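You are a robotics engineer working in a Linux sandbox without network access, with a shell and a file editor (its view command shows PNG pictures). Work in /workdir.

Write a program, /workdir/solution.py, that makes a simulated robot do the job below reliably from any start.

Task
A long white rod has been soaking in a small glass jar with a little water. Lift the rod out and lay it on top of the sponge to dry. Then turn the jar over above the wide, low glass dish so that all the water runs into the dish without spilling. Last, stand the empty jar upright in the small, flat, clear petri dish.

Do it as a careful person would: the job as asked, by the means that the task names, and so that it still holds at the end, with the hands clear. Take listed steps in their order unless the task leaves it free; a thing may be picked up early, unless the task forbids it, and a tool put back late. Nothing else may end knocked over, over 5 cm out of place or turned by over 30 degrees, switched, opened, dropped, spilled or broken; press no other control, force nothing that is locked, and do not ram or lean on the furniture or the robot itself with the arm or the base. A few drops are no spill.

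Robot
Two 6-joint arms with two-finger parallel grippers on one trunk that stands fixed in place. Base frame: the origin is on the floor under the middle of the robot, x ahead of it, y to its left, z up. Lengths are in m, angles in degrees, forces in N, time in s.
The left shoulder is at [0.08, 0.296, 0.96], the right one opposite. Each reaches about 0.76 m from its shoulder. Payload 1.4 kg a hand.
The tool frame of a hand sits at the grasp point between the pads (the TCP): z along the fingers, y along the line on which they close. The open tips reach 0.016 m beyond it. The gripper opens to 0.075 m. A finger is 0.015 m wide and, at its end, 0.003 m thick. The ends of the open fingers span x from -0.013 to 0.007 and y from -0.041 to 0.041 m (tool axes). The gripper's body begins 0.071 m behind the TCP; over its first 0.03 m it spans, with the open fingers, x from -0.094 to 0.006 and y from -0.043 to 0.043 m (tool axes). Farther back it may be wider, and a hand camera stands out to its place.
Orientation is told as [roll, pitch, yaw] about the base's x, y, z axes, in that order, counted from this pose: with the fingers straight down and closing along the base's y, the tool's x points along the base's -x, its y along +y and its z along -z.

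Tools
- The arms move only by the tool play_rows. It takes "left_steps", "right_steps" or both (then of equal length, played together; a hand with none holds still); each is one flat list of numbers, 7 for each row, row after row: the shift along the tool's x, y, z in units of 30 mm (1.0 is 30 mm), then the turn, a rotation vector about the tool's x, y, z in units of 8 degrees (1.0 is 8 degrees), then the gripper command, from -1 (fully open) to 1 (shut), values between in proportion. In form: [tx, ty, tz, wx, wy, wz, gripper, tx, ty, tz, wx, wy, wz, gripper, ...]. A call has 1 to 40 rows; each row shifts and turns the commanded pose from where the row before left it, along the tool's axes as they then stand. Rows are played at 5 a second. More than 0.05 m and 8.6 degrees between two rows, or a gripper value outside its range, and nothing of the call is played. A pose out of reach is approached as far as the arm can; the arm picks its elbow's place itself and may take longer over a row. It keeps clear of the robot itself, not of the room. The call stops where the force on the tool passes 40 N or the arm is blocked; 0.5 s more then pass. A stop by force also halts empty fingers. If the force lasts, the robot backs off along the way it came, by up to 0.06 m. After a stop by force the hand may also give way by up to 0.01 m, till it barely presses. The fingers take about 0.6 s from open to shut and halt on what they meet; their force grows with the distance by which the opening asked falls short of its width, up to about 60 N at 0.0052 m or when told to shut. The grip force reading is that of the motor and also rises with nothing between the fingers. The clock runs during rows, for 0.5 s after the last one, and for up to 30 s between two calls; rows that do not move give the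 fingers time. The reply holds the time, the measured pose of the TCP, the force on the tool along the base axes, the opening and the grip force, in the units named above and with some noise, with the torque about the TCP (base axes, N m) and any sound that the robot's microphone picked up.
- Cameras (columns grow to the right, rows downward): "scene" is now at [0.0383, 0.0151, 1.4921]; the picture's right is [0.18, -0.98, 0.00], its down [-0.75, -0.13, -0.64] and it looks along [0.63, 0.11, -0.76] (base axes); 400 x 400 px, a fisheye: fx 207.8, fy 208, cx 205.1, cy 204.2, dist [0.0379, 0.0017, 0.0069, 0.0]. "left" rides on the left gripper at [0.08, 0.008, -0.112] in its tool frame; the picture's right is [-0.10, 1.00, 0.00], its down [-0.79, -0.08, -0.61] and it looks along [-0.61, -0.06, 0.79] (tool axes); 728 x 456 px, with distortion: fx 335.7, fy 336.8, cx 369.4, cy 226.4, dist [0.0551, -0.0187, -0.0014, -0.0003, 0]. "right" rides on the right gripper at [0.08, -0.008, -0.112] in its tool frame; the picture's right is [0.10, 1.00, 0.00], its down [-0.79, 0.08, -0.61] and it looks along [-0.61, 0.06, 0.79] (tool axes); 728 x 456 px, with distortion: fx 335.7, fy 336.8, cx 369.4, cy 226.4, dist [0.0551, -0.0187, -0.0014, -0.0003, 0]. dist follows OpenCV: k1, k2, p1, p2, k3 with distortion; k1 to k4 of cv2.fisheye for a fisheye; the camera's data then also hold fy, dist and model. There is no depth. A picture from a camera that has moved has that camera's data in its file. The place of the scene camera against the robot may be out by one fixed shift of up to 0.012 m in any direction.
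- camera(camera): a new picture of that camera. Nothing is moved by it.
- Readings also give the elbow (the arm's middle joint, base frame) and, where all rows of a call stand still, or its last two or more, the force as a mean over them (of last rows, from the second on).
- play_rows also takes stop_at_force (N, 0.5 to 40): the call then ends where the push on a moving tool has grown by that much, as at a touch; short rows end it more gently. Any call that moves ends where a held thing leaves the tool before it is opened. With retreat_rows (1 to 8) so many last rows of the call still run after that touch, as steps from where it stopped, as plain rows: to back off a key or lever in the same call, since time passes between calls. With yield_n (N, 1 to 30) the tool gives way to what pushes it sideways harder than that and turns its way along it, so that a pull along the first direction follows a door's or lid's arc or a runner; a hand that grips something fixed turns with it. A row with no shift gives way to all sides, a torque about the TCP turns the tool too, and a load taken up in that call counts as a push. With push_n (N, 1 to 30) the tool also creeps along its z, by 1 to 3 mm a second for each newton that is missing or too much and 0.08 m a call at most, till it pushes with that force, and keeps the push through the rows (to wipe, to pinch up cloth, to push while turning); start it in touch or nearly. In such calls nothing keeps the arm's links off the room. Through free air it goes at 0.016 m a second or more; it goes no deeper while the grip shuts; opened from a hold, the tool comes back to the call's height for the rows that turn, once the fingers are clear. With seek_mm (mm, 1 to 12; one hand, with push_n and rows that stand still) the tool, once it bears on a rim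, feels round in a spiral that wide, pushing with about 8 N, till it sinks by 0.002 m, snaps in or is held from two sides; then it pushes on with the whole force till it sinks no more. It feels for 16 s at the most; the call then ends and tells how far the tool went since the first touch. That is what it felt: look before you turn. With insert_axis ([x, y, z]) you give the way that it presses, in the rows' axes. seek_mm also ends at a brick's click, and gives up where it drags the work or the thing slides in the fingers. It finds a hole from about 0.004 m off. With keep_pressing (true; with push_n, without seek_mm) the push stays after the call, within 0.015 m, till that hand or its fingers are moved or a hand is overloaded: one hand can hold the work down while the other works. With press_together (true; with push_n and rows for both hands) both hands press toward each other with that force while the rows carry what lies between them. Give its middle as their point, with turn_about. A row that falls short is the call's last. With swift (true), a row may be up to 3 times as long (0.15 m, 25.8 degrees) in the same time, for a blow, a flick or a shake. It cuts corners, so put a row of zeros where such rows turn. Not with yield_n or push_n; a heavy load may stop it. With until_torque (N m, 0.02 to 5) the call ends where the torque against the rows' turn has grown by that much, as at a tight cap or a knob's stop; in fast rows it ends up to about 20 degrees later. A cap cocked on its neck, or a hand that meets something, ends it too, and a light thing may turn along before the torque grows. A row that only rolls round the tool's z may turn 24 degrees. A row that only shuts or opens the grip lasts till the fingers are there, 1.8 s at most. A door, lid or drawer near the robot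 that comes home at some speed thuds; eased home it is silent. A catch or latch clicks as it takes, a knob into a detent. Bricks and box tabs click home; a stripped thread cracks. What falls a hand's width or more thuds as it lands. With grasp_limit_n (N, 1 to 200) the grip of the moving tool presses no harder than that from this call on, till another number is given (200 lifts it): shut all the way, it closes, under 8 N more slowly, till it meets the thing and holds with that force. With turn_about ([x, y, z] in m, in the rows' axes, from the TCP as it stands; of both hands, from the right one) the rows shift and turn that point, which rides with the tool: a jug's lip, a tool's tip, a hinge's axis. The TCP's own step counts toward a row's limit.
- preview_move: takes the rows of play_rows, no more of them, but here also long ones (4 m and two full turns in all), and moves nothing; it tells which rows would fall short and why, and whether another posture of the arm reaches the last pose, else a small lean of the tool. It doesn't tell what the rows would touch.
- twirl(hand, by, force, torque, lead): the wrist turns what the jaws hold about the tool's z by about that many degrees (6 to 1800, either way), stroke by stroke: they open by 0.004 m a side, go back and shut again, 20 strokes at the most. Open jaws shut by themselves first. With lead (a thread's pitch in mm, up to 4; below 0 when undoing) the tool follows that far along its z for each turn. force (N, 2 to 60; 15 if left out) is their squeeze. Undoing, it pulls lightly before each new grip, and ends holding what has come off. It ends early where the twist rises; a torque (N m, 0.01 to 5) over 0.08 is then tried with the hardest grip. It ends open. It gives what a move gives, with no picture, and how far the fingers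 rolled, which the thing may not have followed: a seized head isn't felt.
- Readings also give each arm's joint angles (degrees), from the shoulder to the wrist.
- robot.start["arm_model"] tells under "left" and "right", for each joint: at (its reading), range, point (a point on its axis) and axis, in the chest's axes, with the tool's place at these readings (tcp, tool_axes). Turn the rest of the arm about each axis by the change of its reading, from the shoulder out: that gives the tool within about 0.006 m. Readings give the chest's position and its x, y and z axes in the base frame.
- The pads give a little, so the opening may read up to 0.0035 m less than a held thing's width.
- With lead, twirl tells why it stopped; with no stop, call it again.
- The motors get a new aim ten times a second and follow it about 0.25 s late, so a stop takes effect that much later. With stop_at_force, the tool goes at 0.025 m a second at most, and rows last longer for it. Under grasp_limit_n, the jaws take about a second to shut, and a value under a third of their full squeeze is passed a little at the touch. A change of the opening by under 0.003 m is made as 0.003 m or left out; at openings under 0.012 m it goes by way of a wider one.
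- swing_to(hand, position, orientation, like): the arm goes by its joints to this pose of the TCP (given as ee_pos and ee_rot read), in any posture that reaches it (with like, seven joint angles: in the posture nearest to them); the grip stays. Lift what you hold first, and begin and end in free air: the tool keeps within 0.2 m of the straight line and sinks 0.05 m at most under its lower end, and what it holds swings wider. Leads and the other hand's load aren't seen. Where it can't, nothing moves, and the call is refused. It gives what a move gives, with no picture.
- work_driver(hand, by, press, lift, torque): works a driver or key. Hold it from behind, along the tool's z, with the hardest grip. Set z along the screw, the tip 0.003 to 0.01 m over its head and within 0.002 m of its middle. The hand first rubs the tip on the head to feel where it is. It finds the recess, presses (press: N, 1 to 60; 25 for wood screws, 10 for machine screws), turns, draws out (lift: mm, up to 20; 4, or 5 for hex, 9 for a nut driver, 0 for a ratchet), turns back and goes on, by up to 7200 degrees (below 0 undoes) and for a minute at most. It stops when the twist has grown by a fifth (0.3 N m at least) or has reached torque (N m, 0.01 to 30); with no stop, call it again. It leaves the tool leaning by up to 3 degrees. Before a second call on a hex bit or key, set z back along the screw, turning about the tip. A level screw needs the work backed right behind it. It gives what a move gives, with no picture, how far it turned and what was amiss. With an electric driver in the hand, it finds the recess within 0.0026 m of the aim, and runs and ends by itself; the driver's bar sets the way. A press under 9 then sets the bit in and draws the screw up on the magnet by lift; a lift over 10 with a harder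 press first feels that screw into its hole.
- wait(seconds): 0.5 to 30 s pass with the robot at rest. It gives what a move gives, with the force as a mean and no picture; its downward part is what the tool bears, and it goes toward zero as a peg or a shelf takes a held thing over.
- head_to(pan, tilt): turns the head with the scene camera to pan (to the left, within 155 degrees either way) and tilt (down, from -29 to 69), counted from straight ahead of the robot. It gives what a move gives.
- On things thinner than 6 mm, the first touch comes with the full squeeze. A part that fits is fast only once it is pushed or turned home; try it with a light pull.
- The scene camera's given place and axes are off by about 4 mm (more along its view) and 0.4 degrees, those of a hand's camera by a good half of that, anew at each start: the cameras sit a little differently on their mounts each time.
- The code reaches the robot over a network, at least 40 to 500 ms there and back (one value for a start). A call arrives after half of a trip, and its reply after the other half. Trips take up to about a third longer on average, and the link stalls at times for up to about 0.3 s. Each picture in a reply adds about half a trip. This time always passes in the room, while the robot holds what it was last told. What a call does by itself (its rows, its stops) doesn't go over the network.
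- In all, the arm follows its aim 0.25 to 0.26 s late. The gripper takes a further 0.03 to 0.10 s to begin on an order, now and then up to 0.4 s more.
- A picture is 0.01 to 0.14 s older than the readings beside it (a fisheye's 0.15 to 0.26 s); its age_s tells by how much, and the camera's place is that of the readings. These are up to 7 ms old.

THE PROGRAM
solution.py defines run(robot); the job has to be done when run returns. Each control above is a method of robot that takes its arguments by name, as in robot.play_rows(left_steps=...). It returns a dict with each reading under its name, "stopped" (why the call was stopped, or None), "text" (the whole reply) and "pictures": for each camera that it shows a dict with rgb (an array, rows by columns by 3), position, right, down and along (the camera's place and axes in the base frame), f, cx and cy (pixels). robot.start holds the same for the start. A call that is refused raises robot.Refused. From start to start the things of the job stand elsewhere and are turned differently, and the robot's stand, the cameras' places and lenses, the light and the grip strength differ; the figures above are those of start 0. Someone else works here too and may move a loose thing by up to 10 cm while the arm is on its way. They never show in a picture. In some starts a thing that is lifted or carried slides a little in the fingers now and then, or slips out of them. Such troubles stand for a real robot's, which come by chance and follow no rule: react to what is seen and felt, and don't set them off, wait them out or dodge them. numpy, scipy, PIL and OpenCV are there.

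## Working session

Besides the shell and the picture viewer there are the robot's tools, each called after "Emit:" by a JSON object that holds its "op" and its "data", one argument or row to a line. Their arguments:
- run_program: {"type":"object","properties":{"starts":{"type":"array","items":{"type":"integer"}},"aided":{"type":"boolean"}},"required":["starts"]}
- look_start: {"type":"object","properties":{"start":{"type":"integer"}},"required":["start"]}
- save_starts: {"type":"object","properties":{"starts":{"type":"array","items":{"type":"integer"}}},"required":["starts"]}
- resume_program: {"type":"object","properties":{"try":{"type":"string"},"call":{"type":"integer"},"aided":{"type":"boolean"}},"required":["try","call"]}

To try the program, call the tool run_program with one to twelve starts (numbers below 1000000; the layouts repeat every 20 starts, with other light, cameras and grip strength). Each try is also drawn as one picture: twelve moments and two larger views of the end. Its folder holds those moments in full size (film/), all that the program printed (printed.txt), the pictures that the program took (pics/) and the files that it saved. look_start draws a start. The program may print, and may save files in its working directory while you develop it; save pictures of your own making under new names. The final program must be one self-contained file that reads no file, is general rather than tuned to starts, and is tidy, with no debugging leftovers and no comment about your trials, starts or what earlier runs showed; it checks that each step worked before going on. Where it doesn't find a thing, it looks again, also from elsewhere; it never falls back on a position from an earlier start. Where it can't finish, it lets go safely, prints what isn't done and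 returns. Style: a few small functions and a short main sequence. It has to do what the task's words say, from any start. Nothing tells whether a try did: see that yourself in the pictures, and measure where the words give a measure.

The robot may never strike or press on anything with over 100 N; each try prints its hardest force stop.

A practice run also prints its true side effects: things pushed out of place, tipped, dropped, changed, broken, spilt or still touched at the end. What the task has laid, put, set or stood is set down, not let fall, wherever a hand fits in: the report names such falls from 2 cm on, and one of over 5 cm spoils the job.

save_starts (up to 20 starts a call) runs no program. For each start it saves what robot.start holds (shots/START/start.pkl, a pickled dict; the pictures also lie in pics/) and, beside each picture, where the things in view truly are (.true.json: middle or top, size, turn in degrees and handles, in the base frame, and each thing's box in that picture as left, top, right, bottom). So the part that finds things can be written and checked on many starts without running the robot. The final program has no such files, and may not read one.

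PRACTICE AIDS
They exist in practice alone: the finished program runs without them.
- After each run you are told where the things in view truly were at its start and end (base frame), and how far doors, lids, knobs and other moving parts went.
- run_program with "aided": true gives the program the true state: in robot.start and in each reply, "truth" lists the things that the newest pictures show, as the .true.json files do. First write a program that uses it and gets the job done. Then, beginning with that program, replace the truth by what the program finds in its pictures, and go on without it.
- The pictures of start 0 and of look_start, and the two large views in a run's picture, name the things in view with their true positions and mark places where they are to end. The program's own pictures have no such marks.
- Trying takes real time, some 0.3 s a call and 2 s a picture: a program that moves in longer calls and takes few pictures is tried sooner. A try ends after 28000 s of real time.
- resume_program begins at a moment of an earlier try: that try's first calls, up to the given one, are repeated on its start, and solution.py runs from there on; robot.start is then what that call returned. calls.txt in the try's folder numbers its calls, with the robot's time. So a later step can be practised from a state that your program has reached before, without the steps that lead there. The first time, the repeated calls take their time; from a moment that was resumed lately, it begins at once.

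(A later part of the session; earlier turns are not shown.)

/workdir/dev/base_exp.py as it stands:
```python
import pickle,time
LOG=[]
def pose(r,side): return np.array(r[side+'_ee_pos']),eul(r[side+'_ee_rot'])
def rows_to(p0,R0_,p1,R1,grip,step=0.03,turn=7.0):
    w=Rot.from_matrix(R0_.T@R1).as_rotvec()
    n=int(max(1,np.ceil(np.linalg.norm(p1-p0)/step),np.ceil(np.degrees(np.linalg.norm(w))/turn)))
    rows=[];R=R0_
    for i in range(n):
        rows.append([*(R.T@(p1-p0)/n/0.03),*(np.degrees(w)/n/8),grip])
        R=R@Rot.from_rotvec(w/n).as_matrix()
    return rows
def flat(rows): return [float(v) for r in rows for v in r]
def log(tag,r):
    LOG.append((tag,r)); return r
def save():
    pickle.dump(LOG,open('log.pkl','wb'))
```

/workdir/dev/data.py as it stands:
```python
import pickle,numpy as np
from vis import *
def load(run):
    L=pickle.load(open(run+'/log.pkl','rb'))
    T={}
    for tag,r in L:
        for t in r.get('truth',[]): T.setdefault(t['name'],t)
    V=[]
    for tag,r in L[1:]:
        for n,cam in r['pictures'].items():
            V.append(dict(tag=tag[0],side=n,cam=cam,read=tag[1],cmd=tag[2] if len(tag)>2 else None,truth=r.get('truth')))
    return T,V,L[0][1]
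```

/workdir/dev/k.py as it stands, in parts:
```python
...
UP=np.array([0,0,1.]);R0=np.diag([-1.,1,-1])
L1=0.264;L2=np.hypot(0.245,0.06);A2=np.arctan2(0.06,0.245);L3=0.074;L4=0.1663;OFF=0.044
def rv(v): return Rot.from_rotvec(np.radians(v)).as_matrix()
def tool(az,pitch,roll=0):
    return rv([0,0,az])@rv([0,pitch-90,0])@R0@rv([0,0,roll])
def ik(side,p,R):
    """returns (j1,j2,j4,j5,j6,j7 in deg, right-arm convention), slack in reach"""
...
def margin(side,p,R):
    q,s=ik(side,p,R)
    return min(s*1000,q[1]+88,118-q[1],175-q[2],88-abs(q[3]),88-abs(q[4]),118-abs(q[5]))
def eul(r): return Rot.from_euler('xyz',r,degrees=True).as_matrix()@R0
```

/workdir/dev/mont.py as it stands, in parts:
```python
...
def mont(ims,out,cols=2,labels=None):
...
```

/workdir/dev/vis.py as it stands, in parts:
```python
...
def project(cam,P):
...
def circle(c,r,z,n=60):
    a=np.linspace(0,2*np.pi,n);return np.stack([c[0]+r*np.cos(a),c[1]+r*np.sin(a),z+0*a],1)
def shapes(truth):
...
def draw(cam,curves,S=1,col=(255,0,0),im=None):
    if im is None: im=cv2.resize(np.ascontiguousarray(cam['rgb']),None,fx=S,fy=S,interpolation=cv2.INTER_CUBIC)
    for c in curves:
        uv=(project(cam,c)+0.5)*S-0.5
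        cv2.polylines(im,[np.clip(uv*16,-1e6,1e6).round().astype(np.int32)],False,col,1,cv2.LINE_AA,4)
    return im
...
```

View /tmp/a.png

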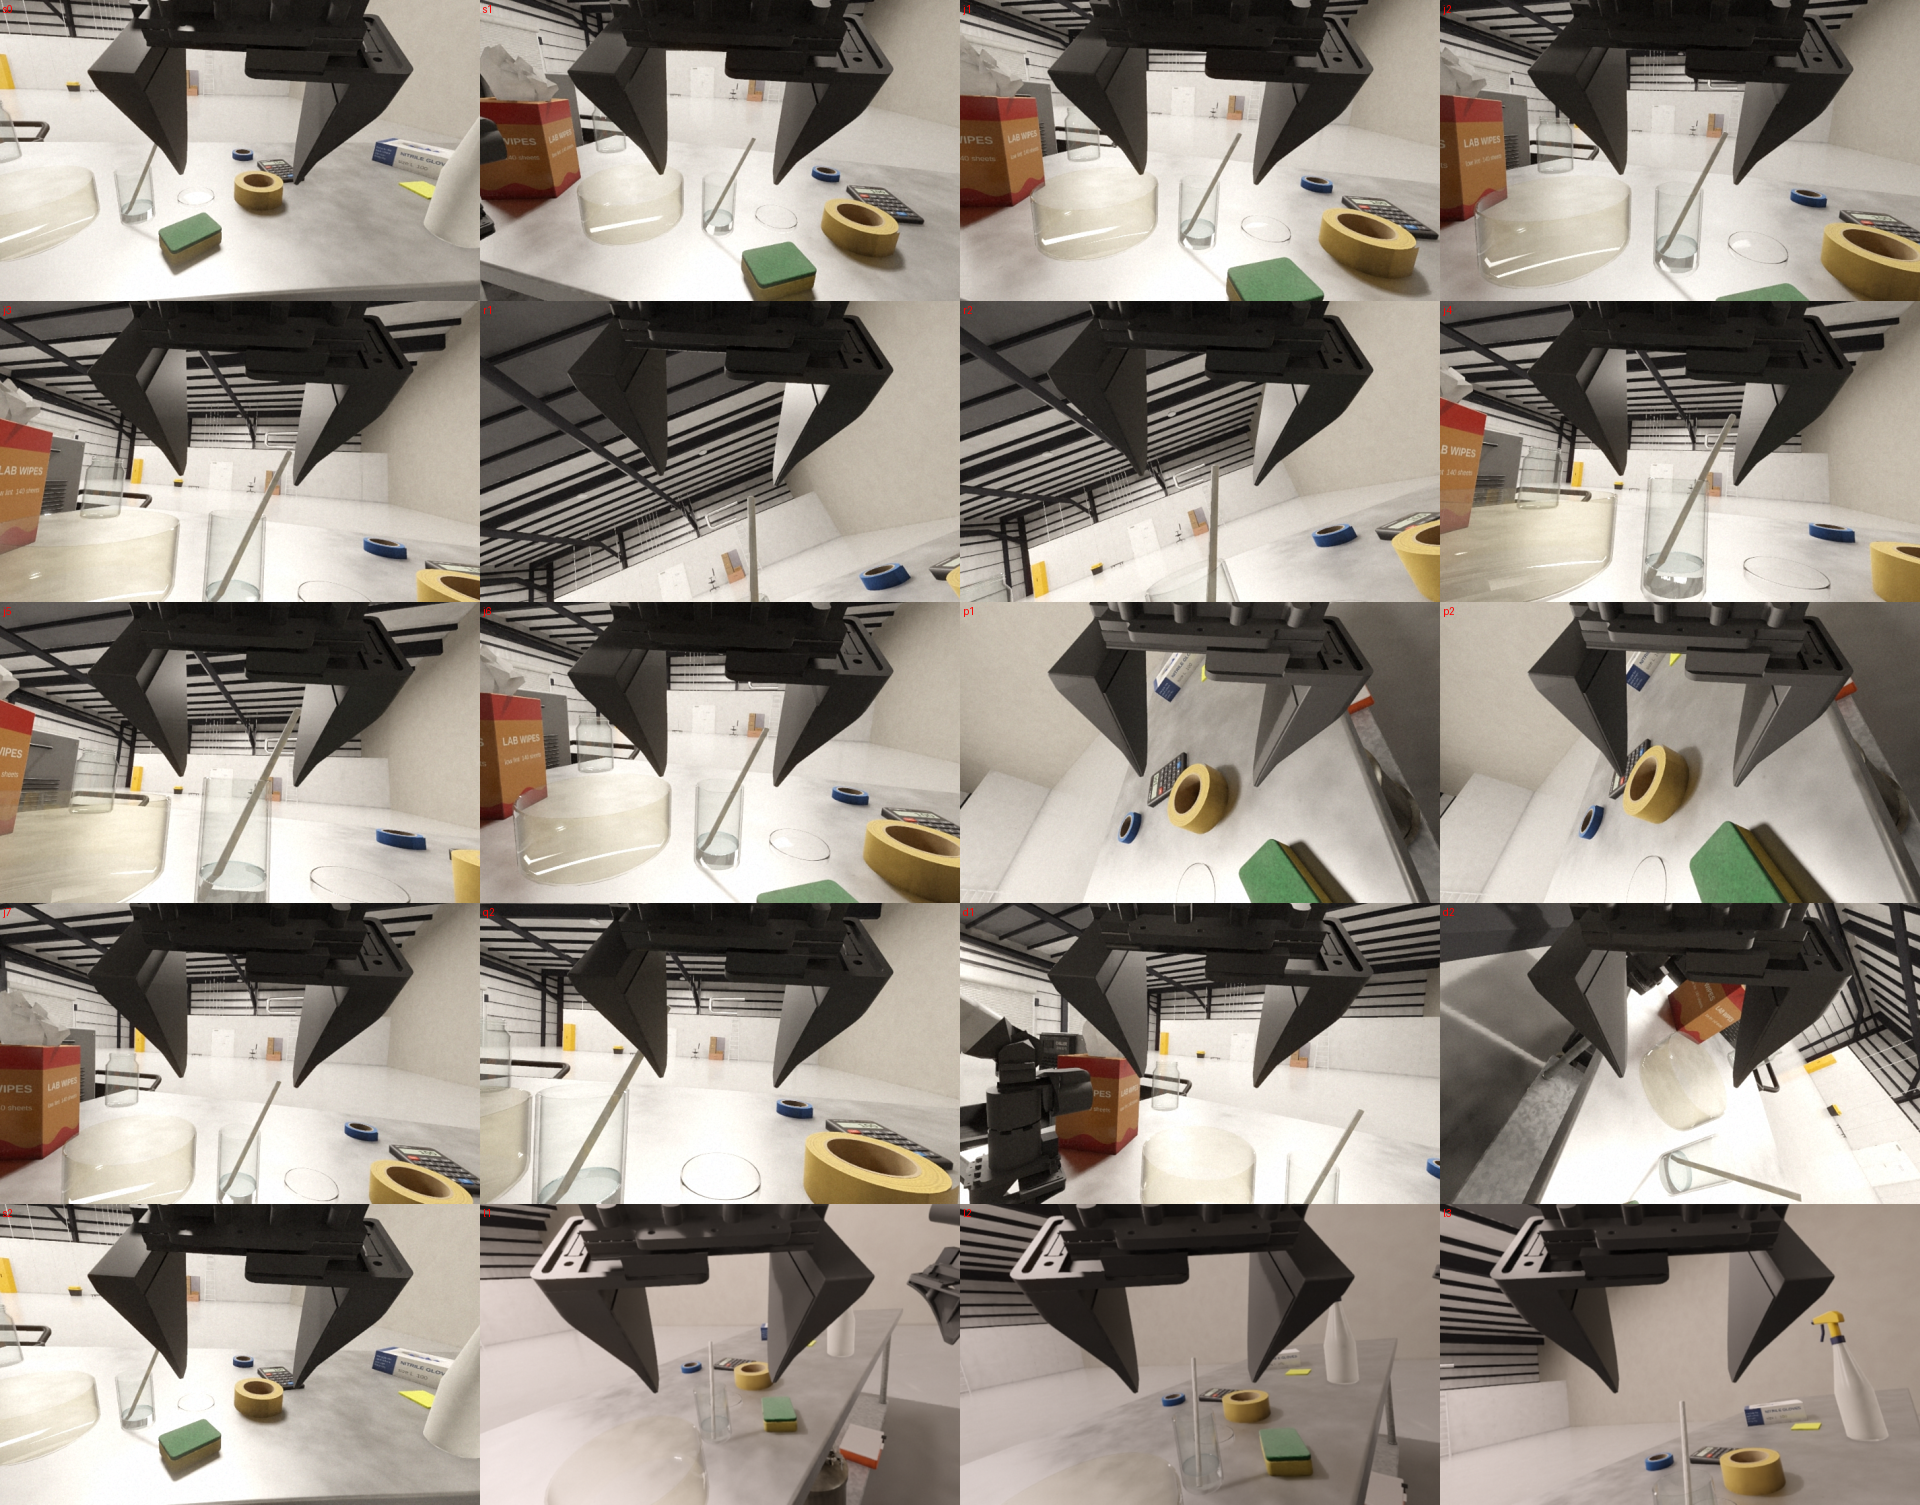

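View /tmp/b.png

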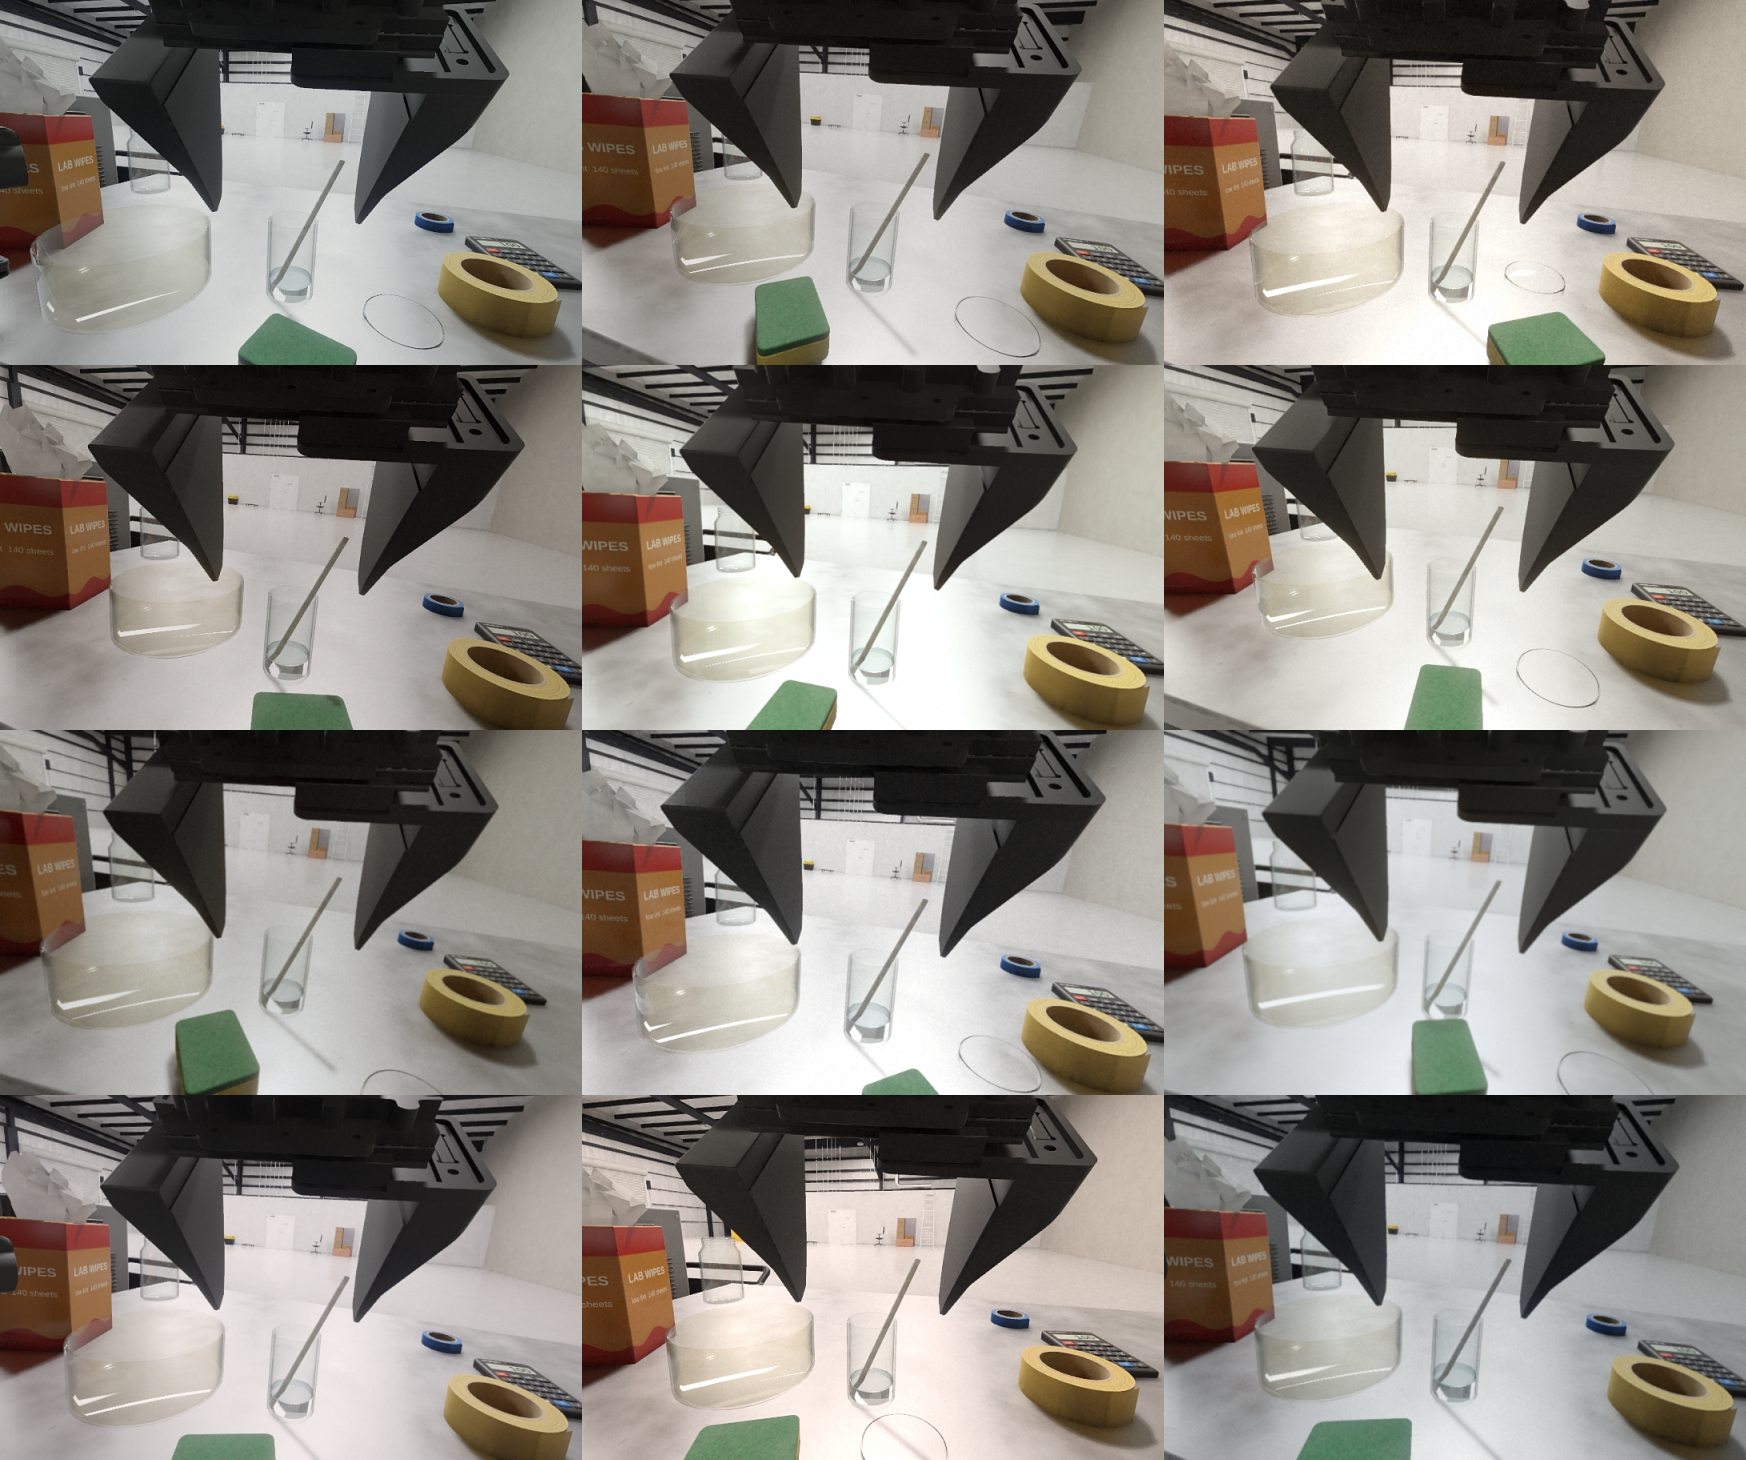

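```bash
cd /workdir/dev; cat > gt.py <<'E'
from data import *
from scipy.ndimage import map_coordinates,gaussian_filter
from scipy.optimize import least_squares
def moved(cam,x):
    c=dict(cam);R=rv(x[3:6]);c['position']=cam['position']+x[:3]*1e-3
    for k in('right','down','along'):c[k]=R@cam[k]
    return c
def chans(cam):
    I=cam['rgb'].astype(np.float32)+8;S=I.sum(2)
    g=np.clip((I[...,1]-I[...,0])/S*10,-.1,1.0);y=np.clip((I[...,0]+I[...,1]-2*I[...,2])/S*3,0,1.0)
    G=I.mean(2)/255
    return [gaussian_filter(a,0.8) for a in(g,y,G)]
def rrect(hx,hy,r,n=80):
    a=np.linspace(0,2*np.pi,n,endpoint=False);P=[];N=[]
    for sx,sy,a0 in((1,1,0),(-1,1,90),(-1,-1,180),(1,-1,270)):
        for t in np.radians(a0+np.array([20,45,70])):
            P.append([sx*(hx-r)+r*np.cos(t),sy*(hy-r)+r*np.sin(t)]);N.append([np.cos(t),np.sin(t)])
    for s in(1,-1):
        for t in np.linspace(-1,1,14):P.append([t*(hx-r),s*hy]);N.append([0,s])
        for t in np.linspace(-1,1,9):P.append([s*hx,t*(hy-r)]);N.append([s,0])
    return np.array(P),np.array(N,float)
def sponge_yaw(t):
    k=np.array(t['corners'])[:,:2];e=np.roll(k,-1,0)-k;l=np.linalg.norm(e,axis=1)
    a=np.arctan2(e[:,1],e[:,0])+np.where(l<l.mean(),np.pi/2,0)
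    return np.angle((l*np.exp(2j*a)).sum())/2
def cyl(cp,c,r,z0,z1,n=40):
    d=cp[:2]-c[:2];a0=np.arctan2(d[1],d[0]);h=np.arccos(r/np.linalg.norm(d))
    P=[];N=[]
    for a in a0+np.linspace(h,2*np.pi-h,n):P.append([c[0]+r*np.cos(a),c[1]+r*np.sin(a),z1]);N.append([np.cos(a),np.sin(a),0,-np.sin(a),np.cos(a),0])
    top=(np.array(P),np.array(N));P=[];N=[]
    for a in a0+np.array([h,-h]):
        for z in np.linspace(z0+.15*(z1-z0),z1-.1*(z1-z0),n//2):P.append([c[0]+r*np.cos(a),c[1]+r*np.sin(a),z]);N.append([np.cos(a),np.sin(a),0,0,0,1])
    side=(np.array(P),np.array(N));P=[];N=[]
    for a in a0+np.linspace(-h,h,n):P.append([c[0]+r*np.cos(a),c[1]+r*np.sin(a),z0]);N.append([np.cos(a),np.sin(a),0,-np.sin(a),np.cos(a),0])
    return top,side,(np.array(P),np.array(N))
def model(T,cp):
    M=[]  # P, outward, tangent, channel, kind(0 step: higher inside,1 dark ridge,2 darker inside), name
    t=T['sponge'];y=sponge_yaw(t);R=rv([0,0,np.degrees(y)])
    p,n=rrect(.046,.031,.009);P=np.c_[p,0*p[:,0]]@R.T+[*t['centre'][:2],0.9115];N=np.c_[n,0*n[:,0]]@R.T
    far=((P-cp)*N).sum(1)>0.0
    M.append((P[far],N[far],np.cross(UP,N[far]),0,0,'sp'))
    M.append((P[~far],N[~far],np.cross(UP,N[~far]),2,0,'spn'))
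    if 'masking tape roll' in T:
        top,side,bot=cyl(cp,np.array(T['masking tape roll']['centre']),.0595,.88,.928,24)
        for P,N in(top,side):M.append((P,N[:,:3],N[:,3:],1,0,'tape'))
    top,side,bot=cyl(cp,np.array(T['rod jar']['centre']),.033,.88,.99,30)
    M.append((side[0],side[1][:,:3],side[1][:,3:],2,2,'jar'))
    c=T['petri dish']['centre'];P=circle(c,.0435,.8937,50);N=(P-[c[0],c[1],.8937])/.0435
    M.append((P,N,np.cross(UP,N),2,1,'petri'))
    t=T['white stirring rod'];tl=np.radians(t['tilt']);y=np.radians(t['yaw'])
    d=np.array([np.sin(tl)*np.cos(y),np.sin(tl)*np.sin(y),np.cos(tl)]);A=np.array(t['centre'])+np.linspace(-.05,.095,16)[:,None]*d
    s=np.cross(d,A[0]-cp);s/=np.linalg.norm(s)
    for k in(1,-1):M.append((A+k*.004*s,np.tile(k*s,(16,1)),np.tile(d,(16,1)),2,2,'rod'))
    return [np.concatenate([m[i] if i<3 else [m[i]]*len(m[0]) for m in M]) for i in range(6)]
def profiles(C,cam,M,off):
    P,N,Tn,ch,kind,_=M;uv=project(cam,P);t=project(cam,P+1e-4*Tn)-uv;o=project(cam,P+1e-4*N)-uv
    n=np.c_[-t[:,1],t[:,0]];n/=np.linalg.norm(n,axis=1,keepdims=True)+1e-12;n*=np.sign((n*o).sum(1))[:,None]
    ok=(uv[:,0]>4)&(uv[:,0]<723)&(uv[:,1]>4)&(uv[:,1]<451)&((P-cam['position'])@cam['along']>0.03)
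    def S(o):
        q=uv[:,None]+n[:,None]*o[None,:,None];out=np.zeros(q.shape[:2])
        for c in range(3):
            m=ch==c;out[m]=map_coordinates(C[c],[q[m,:,1],q[m,:,0]],order=1,mode='nearest')
        return out
    a,b=S(off-1),S(off+1);a2,b2,c=S(off-1.5),S(off+1.5),S(off)
    r=np.where(kind[:,None]==0,a-b,np.where(kind[:,None]==2,b-a,np.minimum(a2,b2)-c))
    return uv,n,r,ok
def gtfit(cam,T,x0=np.zeros(6)):
    C=chans(cam);M=model(T,cam['position']);x=x0.copy()
    # coarse: image shift
    c0=moved(cam,x);uv,n,_,ok=profiles(C,c0,M,np.zeros(1))
    Cs=[gaussian_filter(c,1.5) for c in C];G=[np.gradient(c) for c in Cs]
    acc=np.zeros((121,81));du,dv=np.meshgrid(np.arange(-40,41),np.arange(-40,81))
    for i in np.where(ok&(M[4]!=1))[0]:
        u=np.clip(uv[i,0]+du,0,727).astype(int);v=np.clip(uv[i,1]+dv,0,455).astype(int)
        g=G[M[3][i]];r=(g[1][v,u]*n[i,0]+g[0][v,u]*n[i,1])*(1 if M[4][i]==2 else -1)
        acc+=np.tanh(r/.04)
    acc=gaussian_filter(acc,2);k=acc.argmax();sh=np.array([du.ravel()[k],dv.ravel()[k]])
    sig=np.array([8,8,8,4,4,4.])
    x=least_squares(lambda x:np.r_[(project(moved(cam,x),M[0][ok])-uv[ok]-sh).ravel()*.05,(x-x0)/sig*[3,3,3,.1,.1,.1]],x).x
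    for k in(12,9,7,5,4,3,2,2):
        c=moved(cam,x);M=model(T,c['position']);off=np.arange(-k,k+.01,.25)
        uv,n,r,ok=profiles(C,c,M,off)
        j=(r*np.exp(-(off/k)**2)).argmax(1) if k>2 else r.argmax(1);d=off[j];s=r[np.arange(len(j)),j]
        ok&=(s>np.where(M[3]==2,.012,.08))&(abs(d)<k)
        if ok.sum()<20:return None
        f=lambda x:np.r_[((project(moved(cam,x),M[0][ok])-uv[ok])*n[ok]).sum(1)-d[ok],(x-x0)/sig*.5]
        o=least_squares(f,x,loss='cauchy',f_scale=max(.5,k/4));x=o.x
    res=o.fun[:-6];cov=np.linalg.inv(o.jac.T@o.jac)
    return x,np.sqrt(np.diag(cov)),np.median(abs(res)),{nm:(int((M[5][ok]==nm).sum()),round(float(np.median(res[M[5][ok]==nm])),1)) for nm in map(str,set(M[5][ok]))},cov
if __name__=='__main__':
    import sys
    out={}
    for s in map(int,sys.argv[1:]):
        T,V,_=load(f'../runs/005_start{s}');ims=[]
        for v in V:
            if v['side']!='right':continue
            cam=v['cam'];g=gtfit(cam,T)
            if g is None:continue
            out[s,v['tag']]=g
            if len(sys.argv)==2:
                print(s,v['tag'],g[0].round(1),g[1].round(1),round(g[2],2),g[3])
                ims.append(cv2.resize(draw(moved(cam,g[0]),shapes(T.values()))[::-1,::-1],None,fx=.66,fy=.66,interpolation=cv2.INTER_AREA))
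    if ims:mont(ims,'/tmp/a.png',4)
    else:pickle.dump(out,open('gt.pkl','wb'))
E
time python3 gt.py 5
```

```text
5 s0 [ 3.6 -5.5 -1.8  1.   5.2  0.3] [1.1 2.  2.4 0.3 0.3 0.2] 0.25 {'rod': (17, 0.2), 'sp': (30, -0.0), 'jar': (30, 0.0), 'petri': (46, 0.3), 'spn': (25, -0.2), 'tape': (44, 0.0)}
5 s1 [  4.7 -10.3  -1.1  -1.    5.2   0.2] [0.9 1.7 2.  0.3 0.2 0.1] 0.26 {'rod': (32, 0.4), 'sp': (43, -0.2), 'jar': (29, 0.3), 'petri': (50, 0.2), 'spn': (13, -0.3), 'tape': (35, -0.0)}
5 j1 [  5.  -11.3  -2.3  -1.1   5.2   0.3] [0.9 1.6 1.7 0.3 0.3 0.2] 0.28 {'rod': (32, 0.5), 'sp': (37, -0.3), 'jar': (30, -0.0), 'petri': (49, -0.0), 'tape': (30, -0.1)}
5 j2 [  5.9 -14.   -1.3  -1.2   5.6   0.9] [1.1 1.9 1.6 0.4 0.3 0.2] 0.27 {'rod': (32, 0.4), 'sp': (19, 0.0), 'jar': (30, -0.1), 'petri': (33, 0.0), 'tape': (28, -0.0)}
5 j3 [  5.6 -12.1  -7.4  -1.7   5.4   0.9] [1.6 1.9 4.4 0.6 0.8 0.3] 0.27 {'rod': (32, 0.5), 'tape': (24, 0.0), 'jar': (30, -0.0)}
5 r2 [  3.1  -9.9 -16.2  -1.1   3.2   1.1] [1.4 1.7 3.8 0.7 0.9 0.4] 0.32 {'rod': (23, 0.7), 'tape': (17, 0.0), 'jar': (8, -0.1)}
5 j4 [  6.6 -11.9  -8.8  -1.6   5.2   0.7] [0.5 1.1 1.  0.3 0.2 0.2] 0.27 {'rod': (29, 0.5), 'sp': (16, -0.0), 'jar': (30, 0.2), 'petri': (13, -0.0), 'tape': (21, -0.0)}
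5 j5 [  6.8 -12.8  -7.5  -1.7   5.3   0.8] [0.5 1.1 1.6 0.4 0.4 0.2] 0.24 {'petri': (9, 0.1), 'rod': (26, 0.7), 'tape': (19, -0.0), 'jar': (30, 0.2)}
5 j6 [  5.5 -13.   -2.1  -1.3   5.6   0.9] [1.1 2.  1.5 0.4 0.3 0.2] 0.28 {'rod': (32, 0.5), 'sp': (19, -0.0), 'jar': (30, -0.2), 'petri': (35, 0.0), 'tape': (25, 0.0)}
5 p1 [ 8.4 -7.6 -8.3  0.7  5.   0.8] [0.8 1.4 1.7 0.3 0.3 0.1] 0.31 {'rod': (27, 0.9), 'sp': (23, -0.3), 'jar': (15, -0.3), 'petri': (50, 0.0), 'spn': (7, -0.2), 'tape': (33, -0.1)}
5 p2 [ -3.1 -10.9 -24.8   1.6  -2.    0.7] [1.5 1.7 2.1 0.7 0.4 0.1] 0.66 {'rod': (2, 0.7), 'sp': (9, -0.5), 'jar': (14, -0.2), 'petri': (2, -0.8), 'spn': (7, -0.0), 'tape': (21, -0.7)}
5 j7 [  3.5 -10.1  -7.3  -1.1   4.9   0.6] [2.1 2.8 4.  0.4 0.6 0.3] 0.26 {'petri': (16, -0.0), 'rod': (32, 0.5), 'tape': (35, -0.3), 'jar': (30, 0.0)}
5 q1 [ 3.5 -6.7 -2.2  0.5  5.2  0.3] [1.2 1.6 2.1 0.3 0.3 0.2] 0.26 {'rod': (17, 0.3), 'sp': (28, -0.2), 'jar': (25, 0.0), 'petri': (46, 0.0), 'spn': (14, -0.6), 'tape': (33, 0.0)}
5 q2 [ 4.2 -8.2 -4.4  0.   5.6  1. ] [0.6 1.1 1.1 0.2 0.2 0.2] 0.3 {'rod': (14, -0.1), 'sp': (25, 0.0), 'jar': (28, -0.3), 'petri': (49, 0.2), 'spn': (1, -1.6), 'tape': (34, 0.1)}
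5 d1 [-11.7 -20.6   3.4  -3.    3.7   0.8] [10.9 23.4 19.9  1.1  3.1  3.5] 0.07 {'rod': (19, 0.0), 'jar': (14, -0.0)}
5 d2 [  9.5  -3.4 -19.7  -1.7   4.3   0.5] [1.8 1.4 3.  0.4 0.5 0.2] 0.26 {'spn': (27, -0.0), 'rod': (32, 0.3), 'sp': (30, -0.0), 'jar': (30, 0.3)}
5 s2 [ 3.4 -4.  -1.3  0.8  5.2  0.5] [1.  2.  2.3 0.3 0.2 0.2] 0.25 {'rod': (16, 0.3), 'sp': (30, -0.0), 'jar': (30, 0.0), 'petri': (48, 0.2), 'spn': (25, -0.2), 'tape': (46, -0.0)}
real	0m4.070s
user	0m4.120s
sys	0m0.142s
```

View /tmp/a.png

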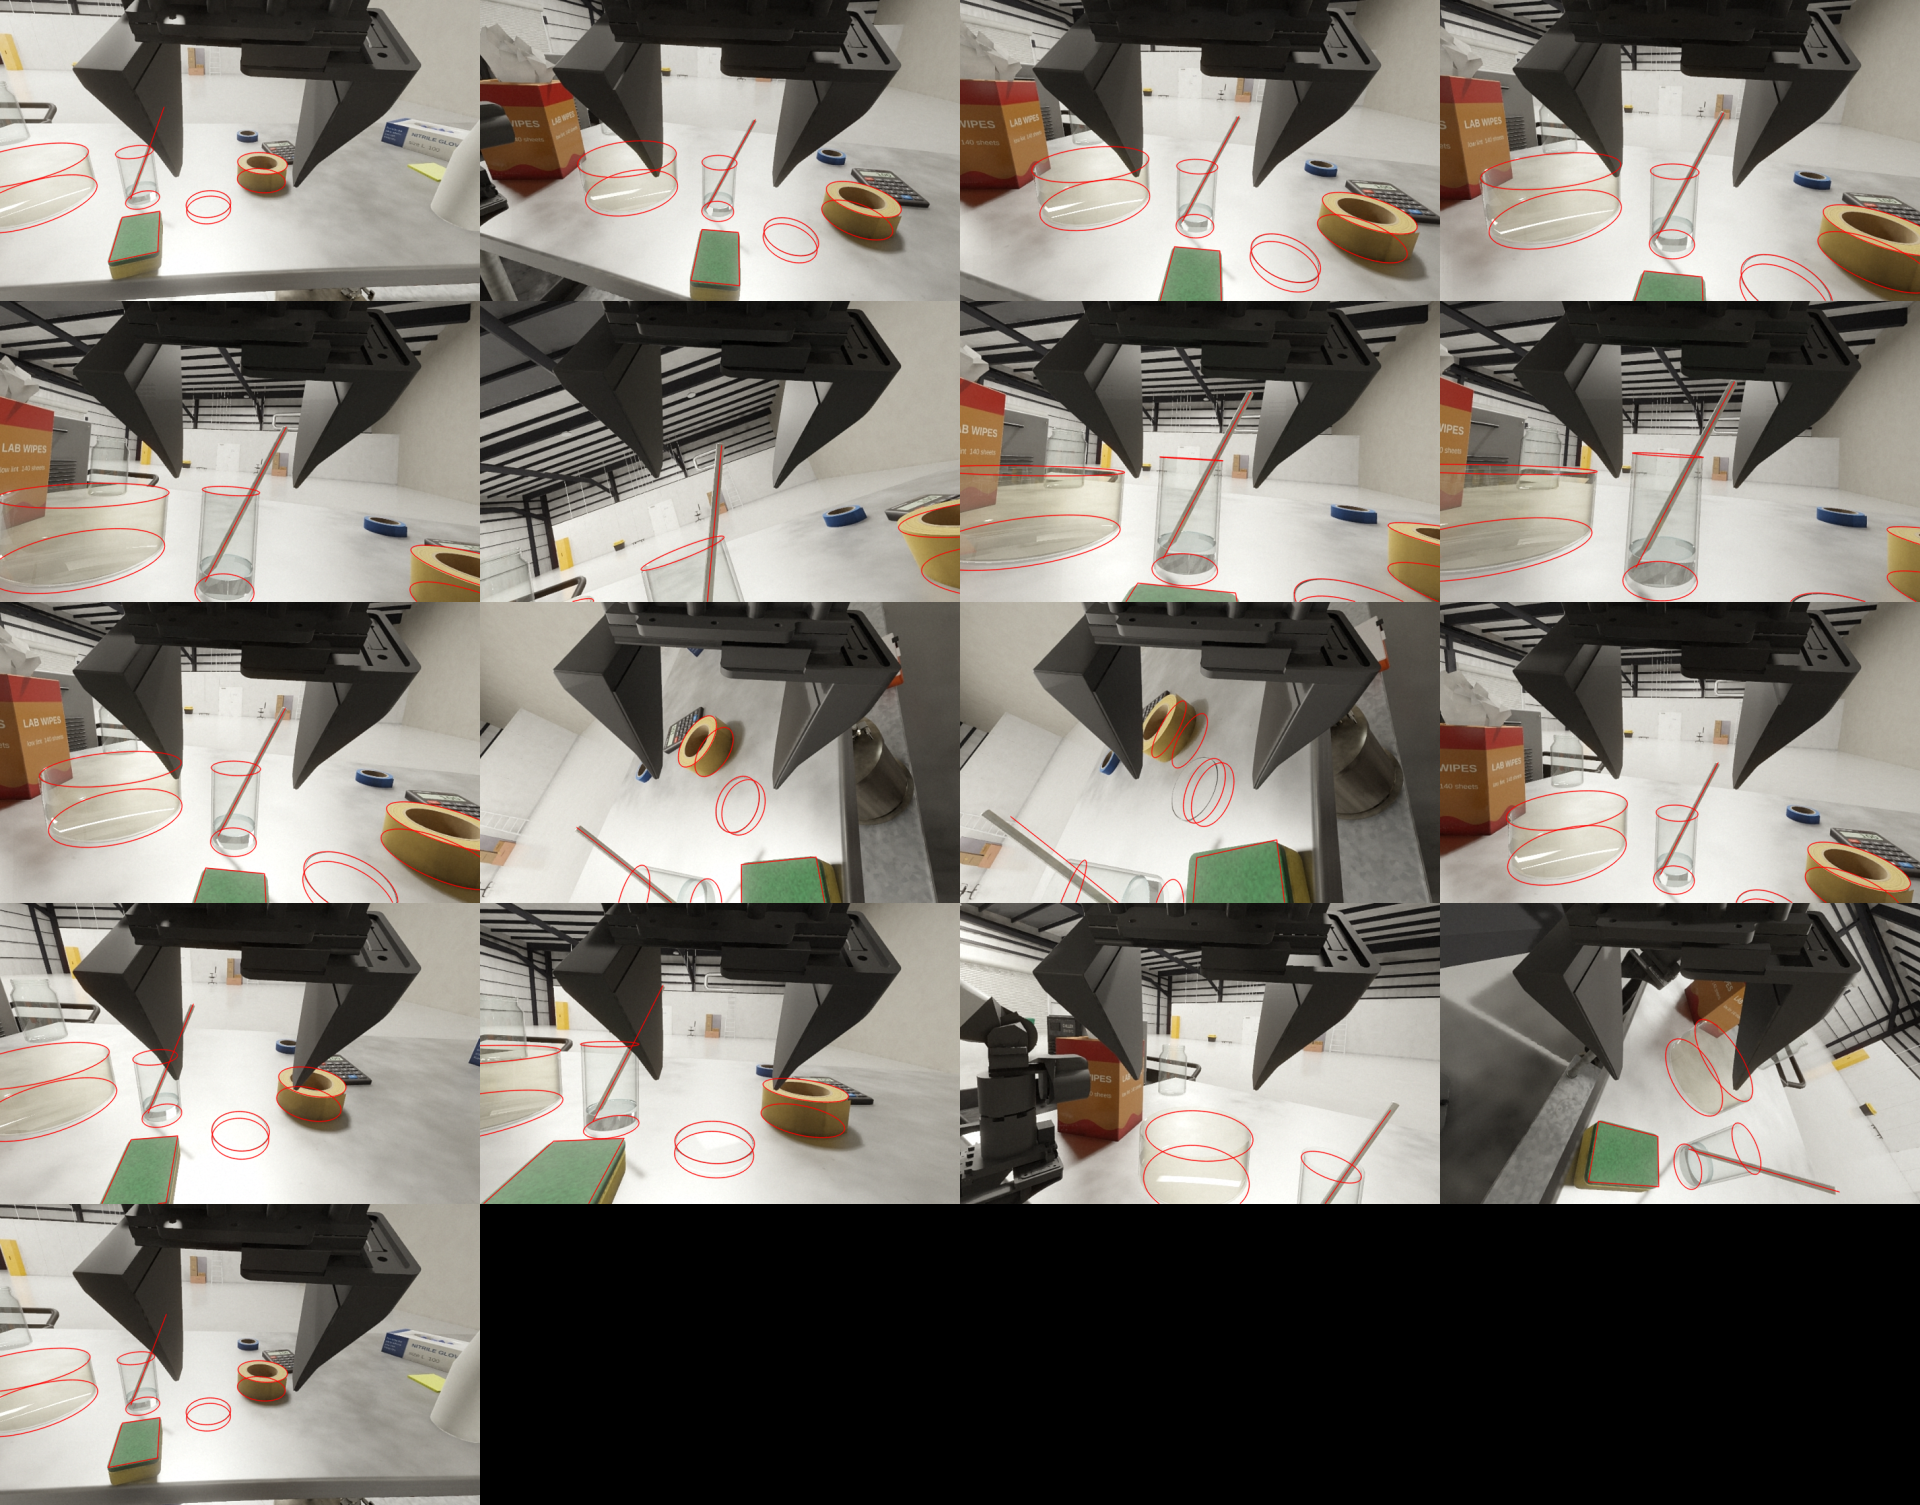

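```bash
cd /workdir/dev; python3 gt.py 0 1 2 3 4 5 6 7 8 9 10 11; cat > em.py <<'E'
from gt import *
G=pickle.load(open('gt.pkl','rb'))
def jac(side,p,R):
    q,_=ik(side,p,R);j1,j2,j4,j5,j6,j7=np.radians(q)
    base=np.array([0.06,0.3 if side=='left' else -0.3,0.96]);e=np.array([np.cos(j1),np.sin(j1),0]);n=np.cross(UP,e)
    sh=base+.02*e;el=sh+L1*(np.sin(j2)*e+np.cos(j2)*UP);pit=j2+j4-np.pi/2+j5
    W=p-R@np.array([OFF,0,L4]);u=np.cos(pit)*e-np.sin(pit)*UP;w5=W-L3*u
    return q,[base,sh,el,w5,W,W],[UP,n,n,n,np.cross(u,n),R[:,2]]
def torques(pts,ax,p,R):
    ms=[(1,(pts[1]+pts[2])/2,1.47),(2,(pts[2]+pts[3])/2,.98),(3,(pts[3]+pts[4])/2,.47),(4,pts[4]+.02*R[:,2],.4),(5,pts[4]+.08*R[:,2]+.01*R[:,0],.7)]
    return np.array([sum(np.cross(c-pts[j],[0,0,-9.81*m])@ax[j] for k,c,m in ms if k>=j) for j in range(6)])
def rowsfor(s):
    T,V,_=load(f'../runs/005_start{s}');out=[]
    for v in V:
        g=G.get((s,v['tag']))
        if g is None or g[2]>0.45 or len(g[3])<4 or g[1][:3].max()>4:continue
        p,R=np.array(v['read']['right_ee_pos']),eul(v['read']['right_ee_rot'])
        q,pts,ax=jac('right',p,R);c=v['cam']['position']
        J=np.array([np.r_[np.cross(a,c-o)*np.pi/180*1000,a] for o,a in zip(pts,ax)]).T
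        Mt=np.zeros((6,6));Mt[:3,:3]=R;Mt[3:,3:]=R
        out.append(dict(tag=v['tag'],x=g[0],W=np.linalg.cholesky(np.linalg.inv(g[4]+np.diag([.3,.3,.3,.003,.003,.003]))).T,J=J,M=Mt,tau=torques(pts,ax,p,R),q=q,p=p,R=R,c=c,v=v))
    return out
if __name__=='__main__':
  for s in range(12):
    D=rowsfor(s)
    sig=np.r_[[2,2,2,4,2,2.],[1.5]*3,[.25]*3]
    pred=lambda d,z:d['J']@z[:6]+d['M']@z[6:12]
    o=least_squares(lambda z:np.concatenate([d['W']@(pred(d,z)-d['x']) for d in D]+[z/sig]),np.zeros(12),loss='soft_l1')
    z=o.x;E=np.array([d['x']-pred(d,z) for d in D])
    print(s,len(D),z.round(1),'rms',E.std(0).round(2),'chi',round(np.sqrt((o.fun**2).mean()),1))
    if s in(0,1,5):
        for d,e in zip(D,E):
            dp=d['x'][:3]+np.cross(np.radians(d['x'][3:]),d['p']-d['c'])*1000
            print('     ',d['tag'],e.round(1),'tcp',dp.round(0),'tau',d['tau'].round(1))
E
python3 em.py
```

```text
0 12 [-0.6  0.8 -0.4  0.7  1.2 -0.3  1.1 -0.4 -0.6 -0.2  0.   0. ] rms [0.83 1.07 0.98 0.2  0.16 0.18] chi 1.5
      s0 [ 1.2  1.6 -0.3  0.1 -0.1 -0. ] tcp [ 0.  1. -4.] tau [ 0.   5.4  5.4  0.9  0.  -0. ]
      s1 [ 0.2  0.5 -0.2 -0.3 -0.  -0.2] tcp [-0. -1. -4.] tau [ 0.   5.3  5.4  0.9  0.  -0. ]
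      j1 [-0.3 -0.6  0.3 -0.2  0.  -0. ] tcp [-1. -2. -4.] tau [ 0.   6.2  5.9  1.   0.  -0. ]
      j2 [-1.  -0.7  0.1 -0.1 -0.1 -0. ] tcp [-1. -3. -5.] tau [ 0.   7.3  6.1  1.1  0.  -0. ]
      j4 [ 0.6  0.3 -0.1 -0.1  0.1 -0.1] tcp [ 1. -2. -7.] tau [ 0.   7.9  6.3  1.3 -0.  -0. ]
      j5 [ 0.3 -0.5  0.1 -0.   0.  -0. ] tcp [ 0. -3. -7.] tau [ 0.   8.6  6.3  1.3 -0.  -0. ]
      j6 [-0.1 -1.3  1.2 -0.1  0.3  0.2] tcp [-1. -3. -5.] tau [ 0.   7.4  6.1  1.1 -0.  -0. ]
      p1 [-0.2  1.5 -2.8  0.4 -0.3  0.1] tcp [-1.  2. -6.] tau [ 0.   5.3  6.2  1.2 -0.1 -0.1]
      p2 [ 2.2 -0.1 -1.2  0.3 -0.1 -0.2] tcp [ 1. -1. -5.] tau [ 0.   5.9  6.1  1.2 -0.1 -0.1]
      q1 [-0.5  2.  -0.7  0.2 -0.3  0.2] tcp [-2.  1. -4.] tau [ 0.   7.5  5.7  0.9 -0.  -0. ]
      q2 [0.5 1.5 0.5 0.2 0.1 0.4] tcp [-1.  0. -5.] tau [ 0.   7.7  6.3  1.2  0.  -0. ]
      s2 [ 1.   1.6 -1.2  0.1 -0.2  0.3] tcp [ 0.  2. -5.] tau [0.  5.3 5.4 0.9 0.  0. ]
1 12 [-0.7  1.8 -1.6  2.4  0.8 -2.6  2.4 -1.5  0.8  0.1 -0.1  0. ] rms [0.89 1.57 1.9  0.15 0.28 0.25] chi 1.8
      s0 [ 0.7  1.1 -0.8  0.3  0.   0.1] tcp [-2. -4. -8.] tau [0.  5.5 5.4 0.8 0.  0. ]
      s1 [-0.3  0.3 -0.3 -0.  -0.1 -0.2] tcp [ 0. -7. -9.] tau [0.  6.9 5.3 0.9 0.  0. ]
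      j1 [-0.4  0.9  0.9 -0.2  0.1 -0.1] tcp [ 0. -6. -9.] tau [ 0.   7.8  5.8  1.   0.  -0. ]
      j2 [-1.2  1.4 -2.2  0.  -0.5 -0.4] tcp [  1.  -7. -13.] tau [ 0.   8.8  6.1  1.1  0.  -0. ]
      j4 [-0.2 -0.  -1.8  0.1 -0.2 -0.1] tcp [  4.  -7. -15.] tau [ 0.   9.3  6.4  1.3 -0.  -0. ]
      j5 [ 0.7 -1.8  2.4 -0.2  0.4  0.3] tcp [  4.  -9. -13.] tau [ 0.  10.1  6.4  1.4 -0.  -0. ]
      j6 [ 0.   1.6 -1.5 -0.2 -0.1 -0.3] tcp [  2.  -7. -13.] tau [0.  8.9 6.1 1.1 0.  0. ]
      p1 [-2.4  2.1 -4.9  0.1 -0.6 -0.1] tcp [ -2.  -0. -16.] tau [ 0.   7.8  6.3  1.2 -0.1 -0.1]
      p2 [ 0.5  1.1 -2.1 -0.1 -0.4 -0.3] tcp [  0.  -2. -14.] tau [ 0.   8.3  6.2  1.2 -0.1 -0.1]
      q1 [ 0.6  4.2  1.3  0.2 -0.1  0.1] tcp [-1. -3. -9.] tau [ 0.   8.7  5.6  0.9 -0.  -0. ]
      q2 [0.7 2.1 1.1 0.1 0.3 0.5] tcp [  0.  -4. -11.] tau [ 0.   8.8  6.3  1.2  0.  -0. ]
      s2 [ 0.   4.1 -1.1  0.1 -0.1  0.2] tcp [-2. -1. -8.] tau [0.  5.3 5.4 0.9 0.  0. ]
2 12 [-0.3  0.4  0.2 -0.   0.5  1.5  5.1  1.1 -7.5  0.  -0.2 -0. ] rms [ 2.88  2.21 16.9   2.26  4.03  0.16] chi 8.2
3 9 [ 0.2  0.3 -0.1 -0.2 -0.2 -1.  -0.1  1.7 -1.4  0.2 -0.5 -0.1] rms [1.26 1.57 1.5  0.43 0.18 0.21] chi 1.5
4 10 [ -0.2  -0.2   0.6  -1.6   1.    0.6   4.4  -0.2 -10.4   0.3  -0.5   0. ] rms [1.24 1.83 1.82 0.21 0.23 0.25] chi 1.5
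5 12 [-1.9  2.8 -2.4  4.6  2.6 -0.9 -3.6 -0.6  1.8 -0.   0.2  0. ] rms [0.62 2.91 3.54 0.19 0.3  0.16] chi 2.4
      s0 [ 0.5  1.5 -3.5  0.2 -0.3 -0. ] tcp [ -1.  -4. -13.] tau [ 0.   5.4  5.4  0.8  0.  -0. ]
      s1 [-0.8 -3.4 -0.1 -0.1 -0.2 -0.1] tcp [  0. -11. -12.] tau [0.  6.9 5.3 0.9 0.  0. ]
      j1 [-0.6 -2.8  0.3 -0.1 -0.2 -0.1] tcp [  2. -11. -14.] tau [0.  7.8 5.8 1.  0.  0. ]
      j2 [ 0.1 -3.9  3.5 -0.   0.4  0.3] tcp [  3. -13. -14.] tau [0.  8.8 6.1 1.1 0.  0. ]
      j4 [ 0.6  0.1 -0.6  0.2  0.3 -0.1] tcp [  7. -10. -21.] tau [ 0.   9.3  6.4  1.3 -0.  -0. ]
      j5 [ 0.7  0.1  1.8  0.2  0.3 -0. ] tcp [  7. -11. -20.] tau [ 0.  10.1  6.4  1.4 -0.  -0. ]
      j6 [-0.2 -2.7  2.8 -0.1  0.4  0.3] tcp [  2. -12. -15.] tau [ 0.   8.9  6.1  1.1 -0.  -0. ]
      p1 [ 0.9  4.6 -2.3  0.3  0.1  0. ] tcp [  3.  -5. -19.] tau [ 0.   6.4  6.3  1.2 -0.1 -0.1]
      q1 [-0.2  2.7  0.5  0.2 -0.3 -0. ] tcp [ -1.  -6. -13.] tau [ 0.   8.1  5.6  0.9 -0.  -0. ]
      q2 [1.  2.9 0.3 0.3 0.2 0.3] tcp [  2.  -6. -17.] tau [ 0.   8.3  6.3  1.2 -0.  -0. ]
      d2 [ -0.8  -3.6 -10.4   0.6  -0.5  -0. ] tcp [  4.  -5. -26.] tau [0.  5.6 6.2 1.2 0.1 0.1]
      s2 [ 0.3  2.8 -3.1  0.  -0.3  0.2] tcp [ -1.  -2. -13.] tau [0.  5.2 5.4 0.9 0.  0. ]
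6 15 [ 0.   2.4 -2.2  3.7 -0.9 -2.4  3.2  0.7  0.3  0.1  0.3 -0.1] rms [1.14 1.89 2.6  0.38 0.4  0.24] chi 2.2
7 9 [ 0.5  0.2  0.2 -0.4 -1.  -0.3 -1.4 -0.6 -0.1 -0.5 -0.4  0. ] rms [0.89 0.83 0.72 0.19 0.13 0.17] chi 1.1
8 14 [-0.7  1.9 -2.   3.3  0.1 -0.5  0.9  0.9  0.3  0.3 -0.  -0.1] rms [0.74 3.23 3.16 0.37 0.41 0.29] chi 2.2
9 9 [ 0.4 -1.9  1.4 -1.7  0.1 -0.9  1.6 -0.1 -4.4  0.1 -0.5 -0. ] rms [0.69 3.   1.76 0.29 0.12 0.29] chi 1.3
10 11 [-0.1 -0.4  0.6 -0.8  0.4  4.4  3.1  0.7 -0.6 -0.1 -0.5 -0. ] rms [1.04 6.82 3.41 0.4  0.4  1.07] chi 3.3
11 10 [-0.4  0.3  0.1  0.   1.6 -0.7  0.3  0.6 -0.2  0.2 -0.3 -0. ] rms [2.21 2.42 2.81 0.31 0.42 0.4 ] chi 1.4
```

```bash
cd /workdir/dev; cat > e3.py <<'E'
def run(robot):
    r=log(('start',None),robot.start)
    r=robot.head_to(pan=0,tilt=40)
    st={s:pose(robot.start,s) for s in('left','right')}
    def go(p1,R1,side='right',g=-1):
        p1=np.array(p1,float);p,R=st[side]
        if margin(side,p1,R1)<1: print('skip',p1,margin(side,p1,R1));return
        rows=rows_to(p,R,p1,R1,g)
        r=robot.play_rows(**{side+'_steps':flat(rows+[[0]*6+[g]]*3)})
        st[side]=p1,R1
        if r['stopped'] or 'reach' in r['text']: print(r['stopped'],r['text'][-700:])
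        return r
    go([0.37,-0.3,1.0],tool(0,75))
    go([0.28,0.27,1.0],tool(-5,80),'left')
    go([0.50,-0.14,1.2],tool(0,20))
    r=go([0.42,0.06,1.2],tool(-75,35),'left')
    log(('a',r),robot.camera(camera='left'));log(('as',r),robot.camera(camera='scene'))
    r=go([0.50,-0.14,1.2],tool(0,20,90))
    log(('b',r),robot.camera(camera='left'));log(('bs',r),robot.camera(camera='scene'))
    r=go([0.50,-0.14,1.2],tool(0,20,0))
    r=go([0.50,-0.14,1.2],tool(0,20,-90))
    log(('c',r),robot.camera(camera='left'));log(('cs',r),robot.camera(camera='scene'))
    r=go([0.50,-0.14,1.2],tool(0,20,0),g=1)
    log(('d',r),robot.camera(camera='left'));log(('dr',r),robot.camera(camera='right'))
    print(r['text'])
    save()
E
cat k.py base_exp.py e3.py > ../solution.py
```

```text
(no output)
```

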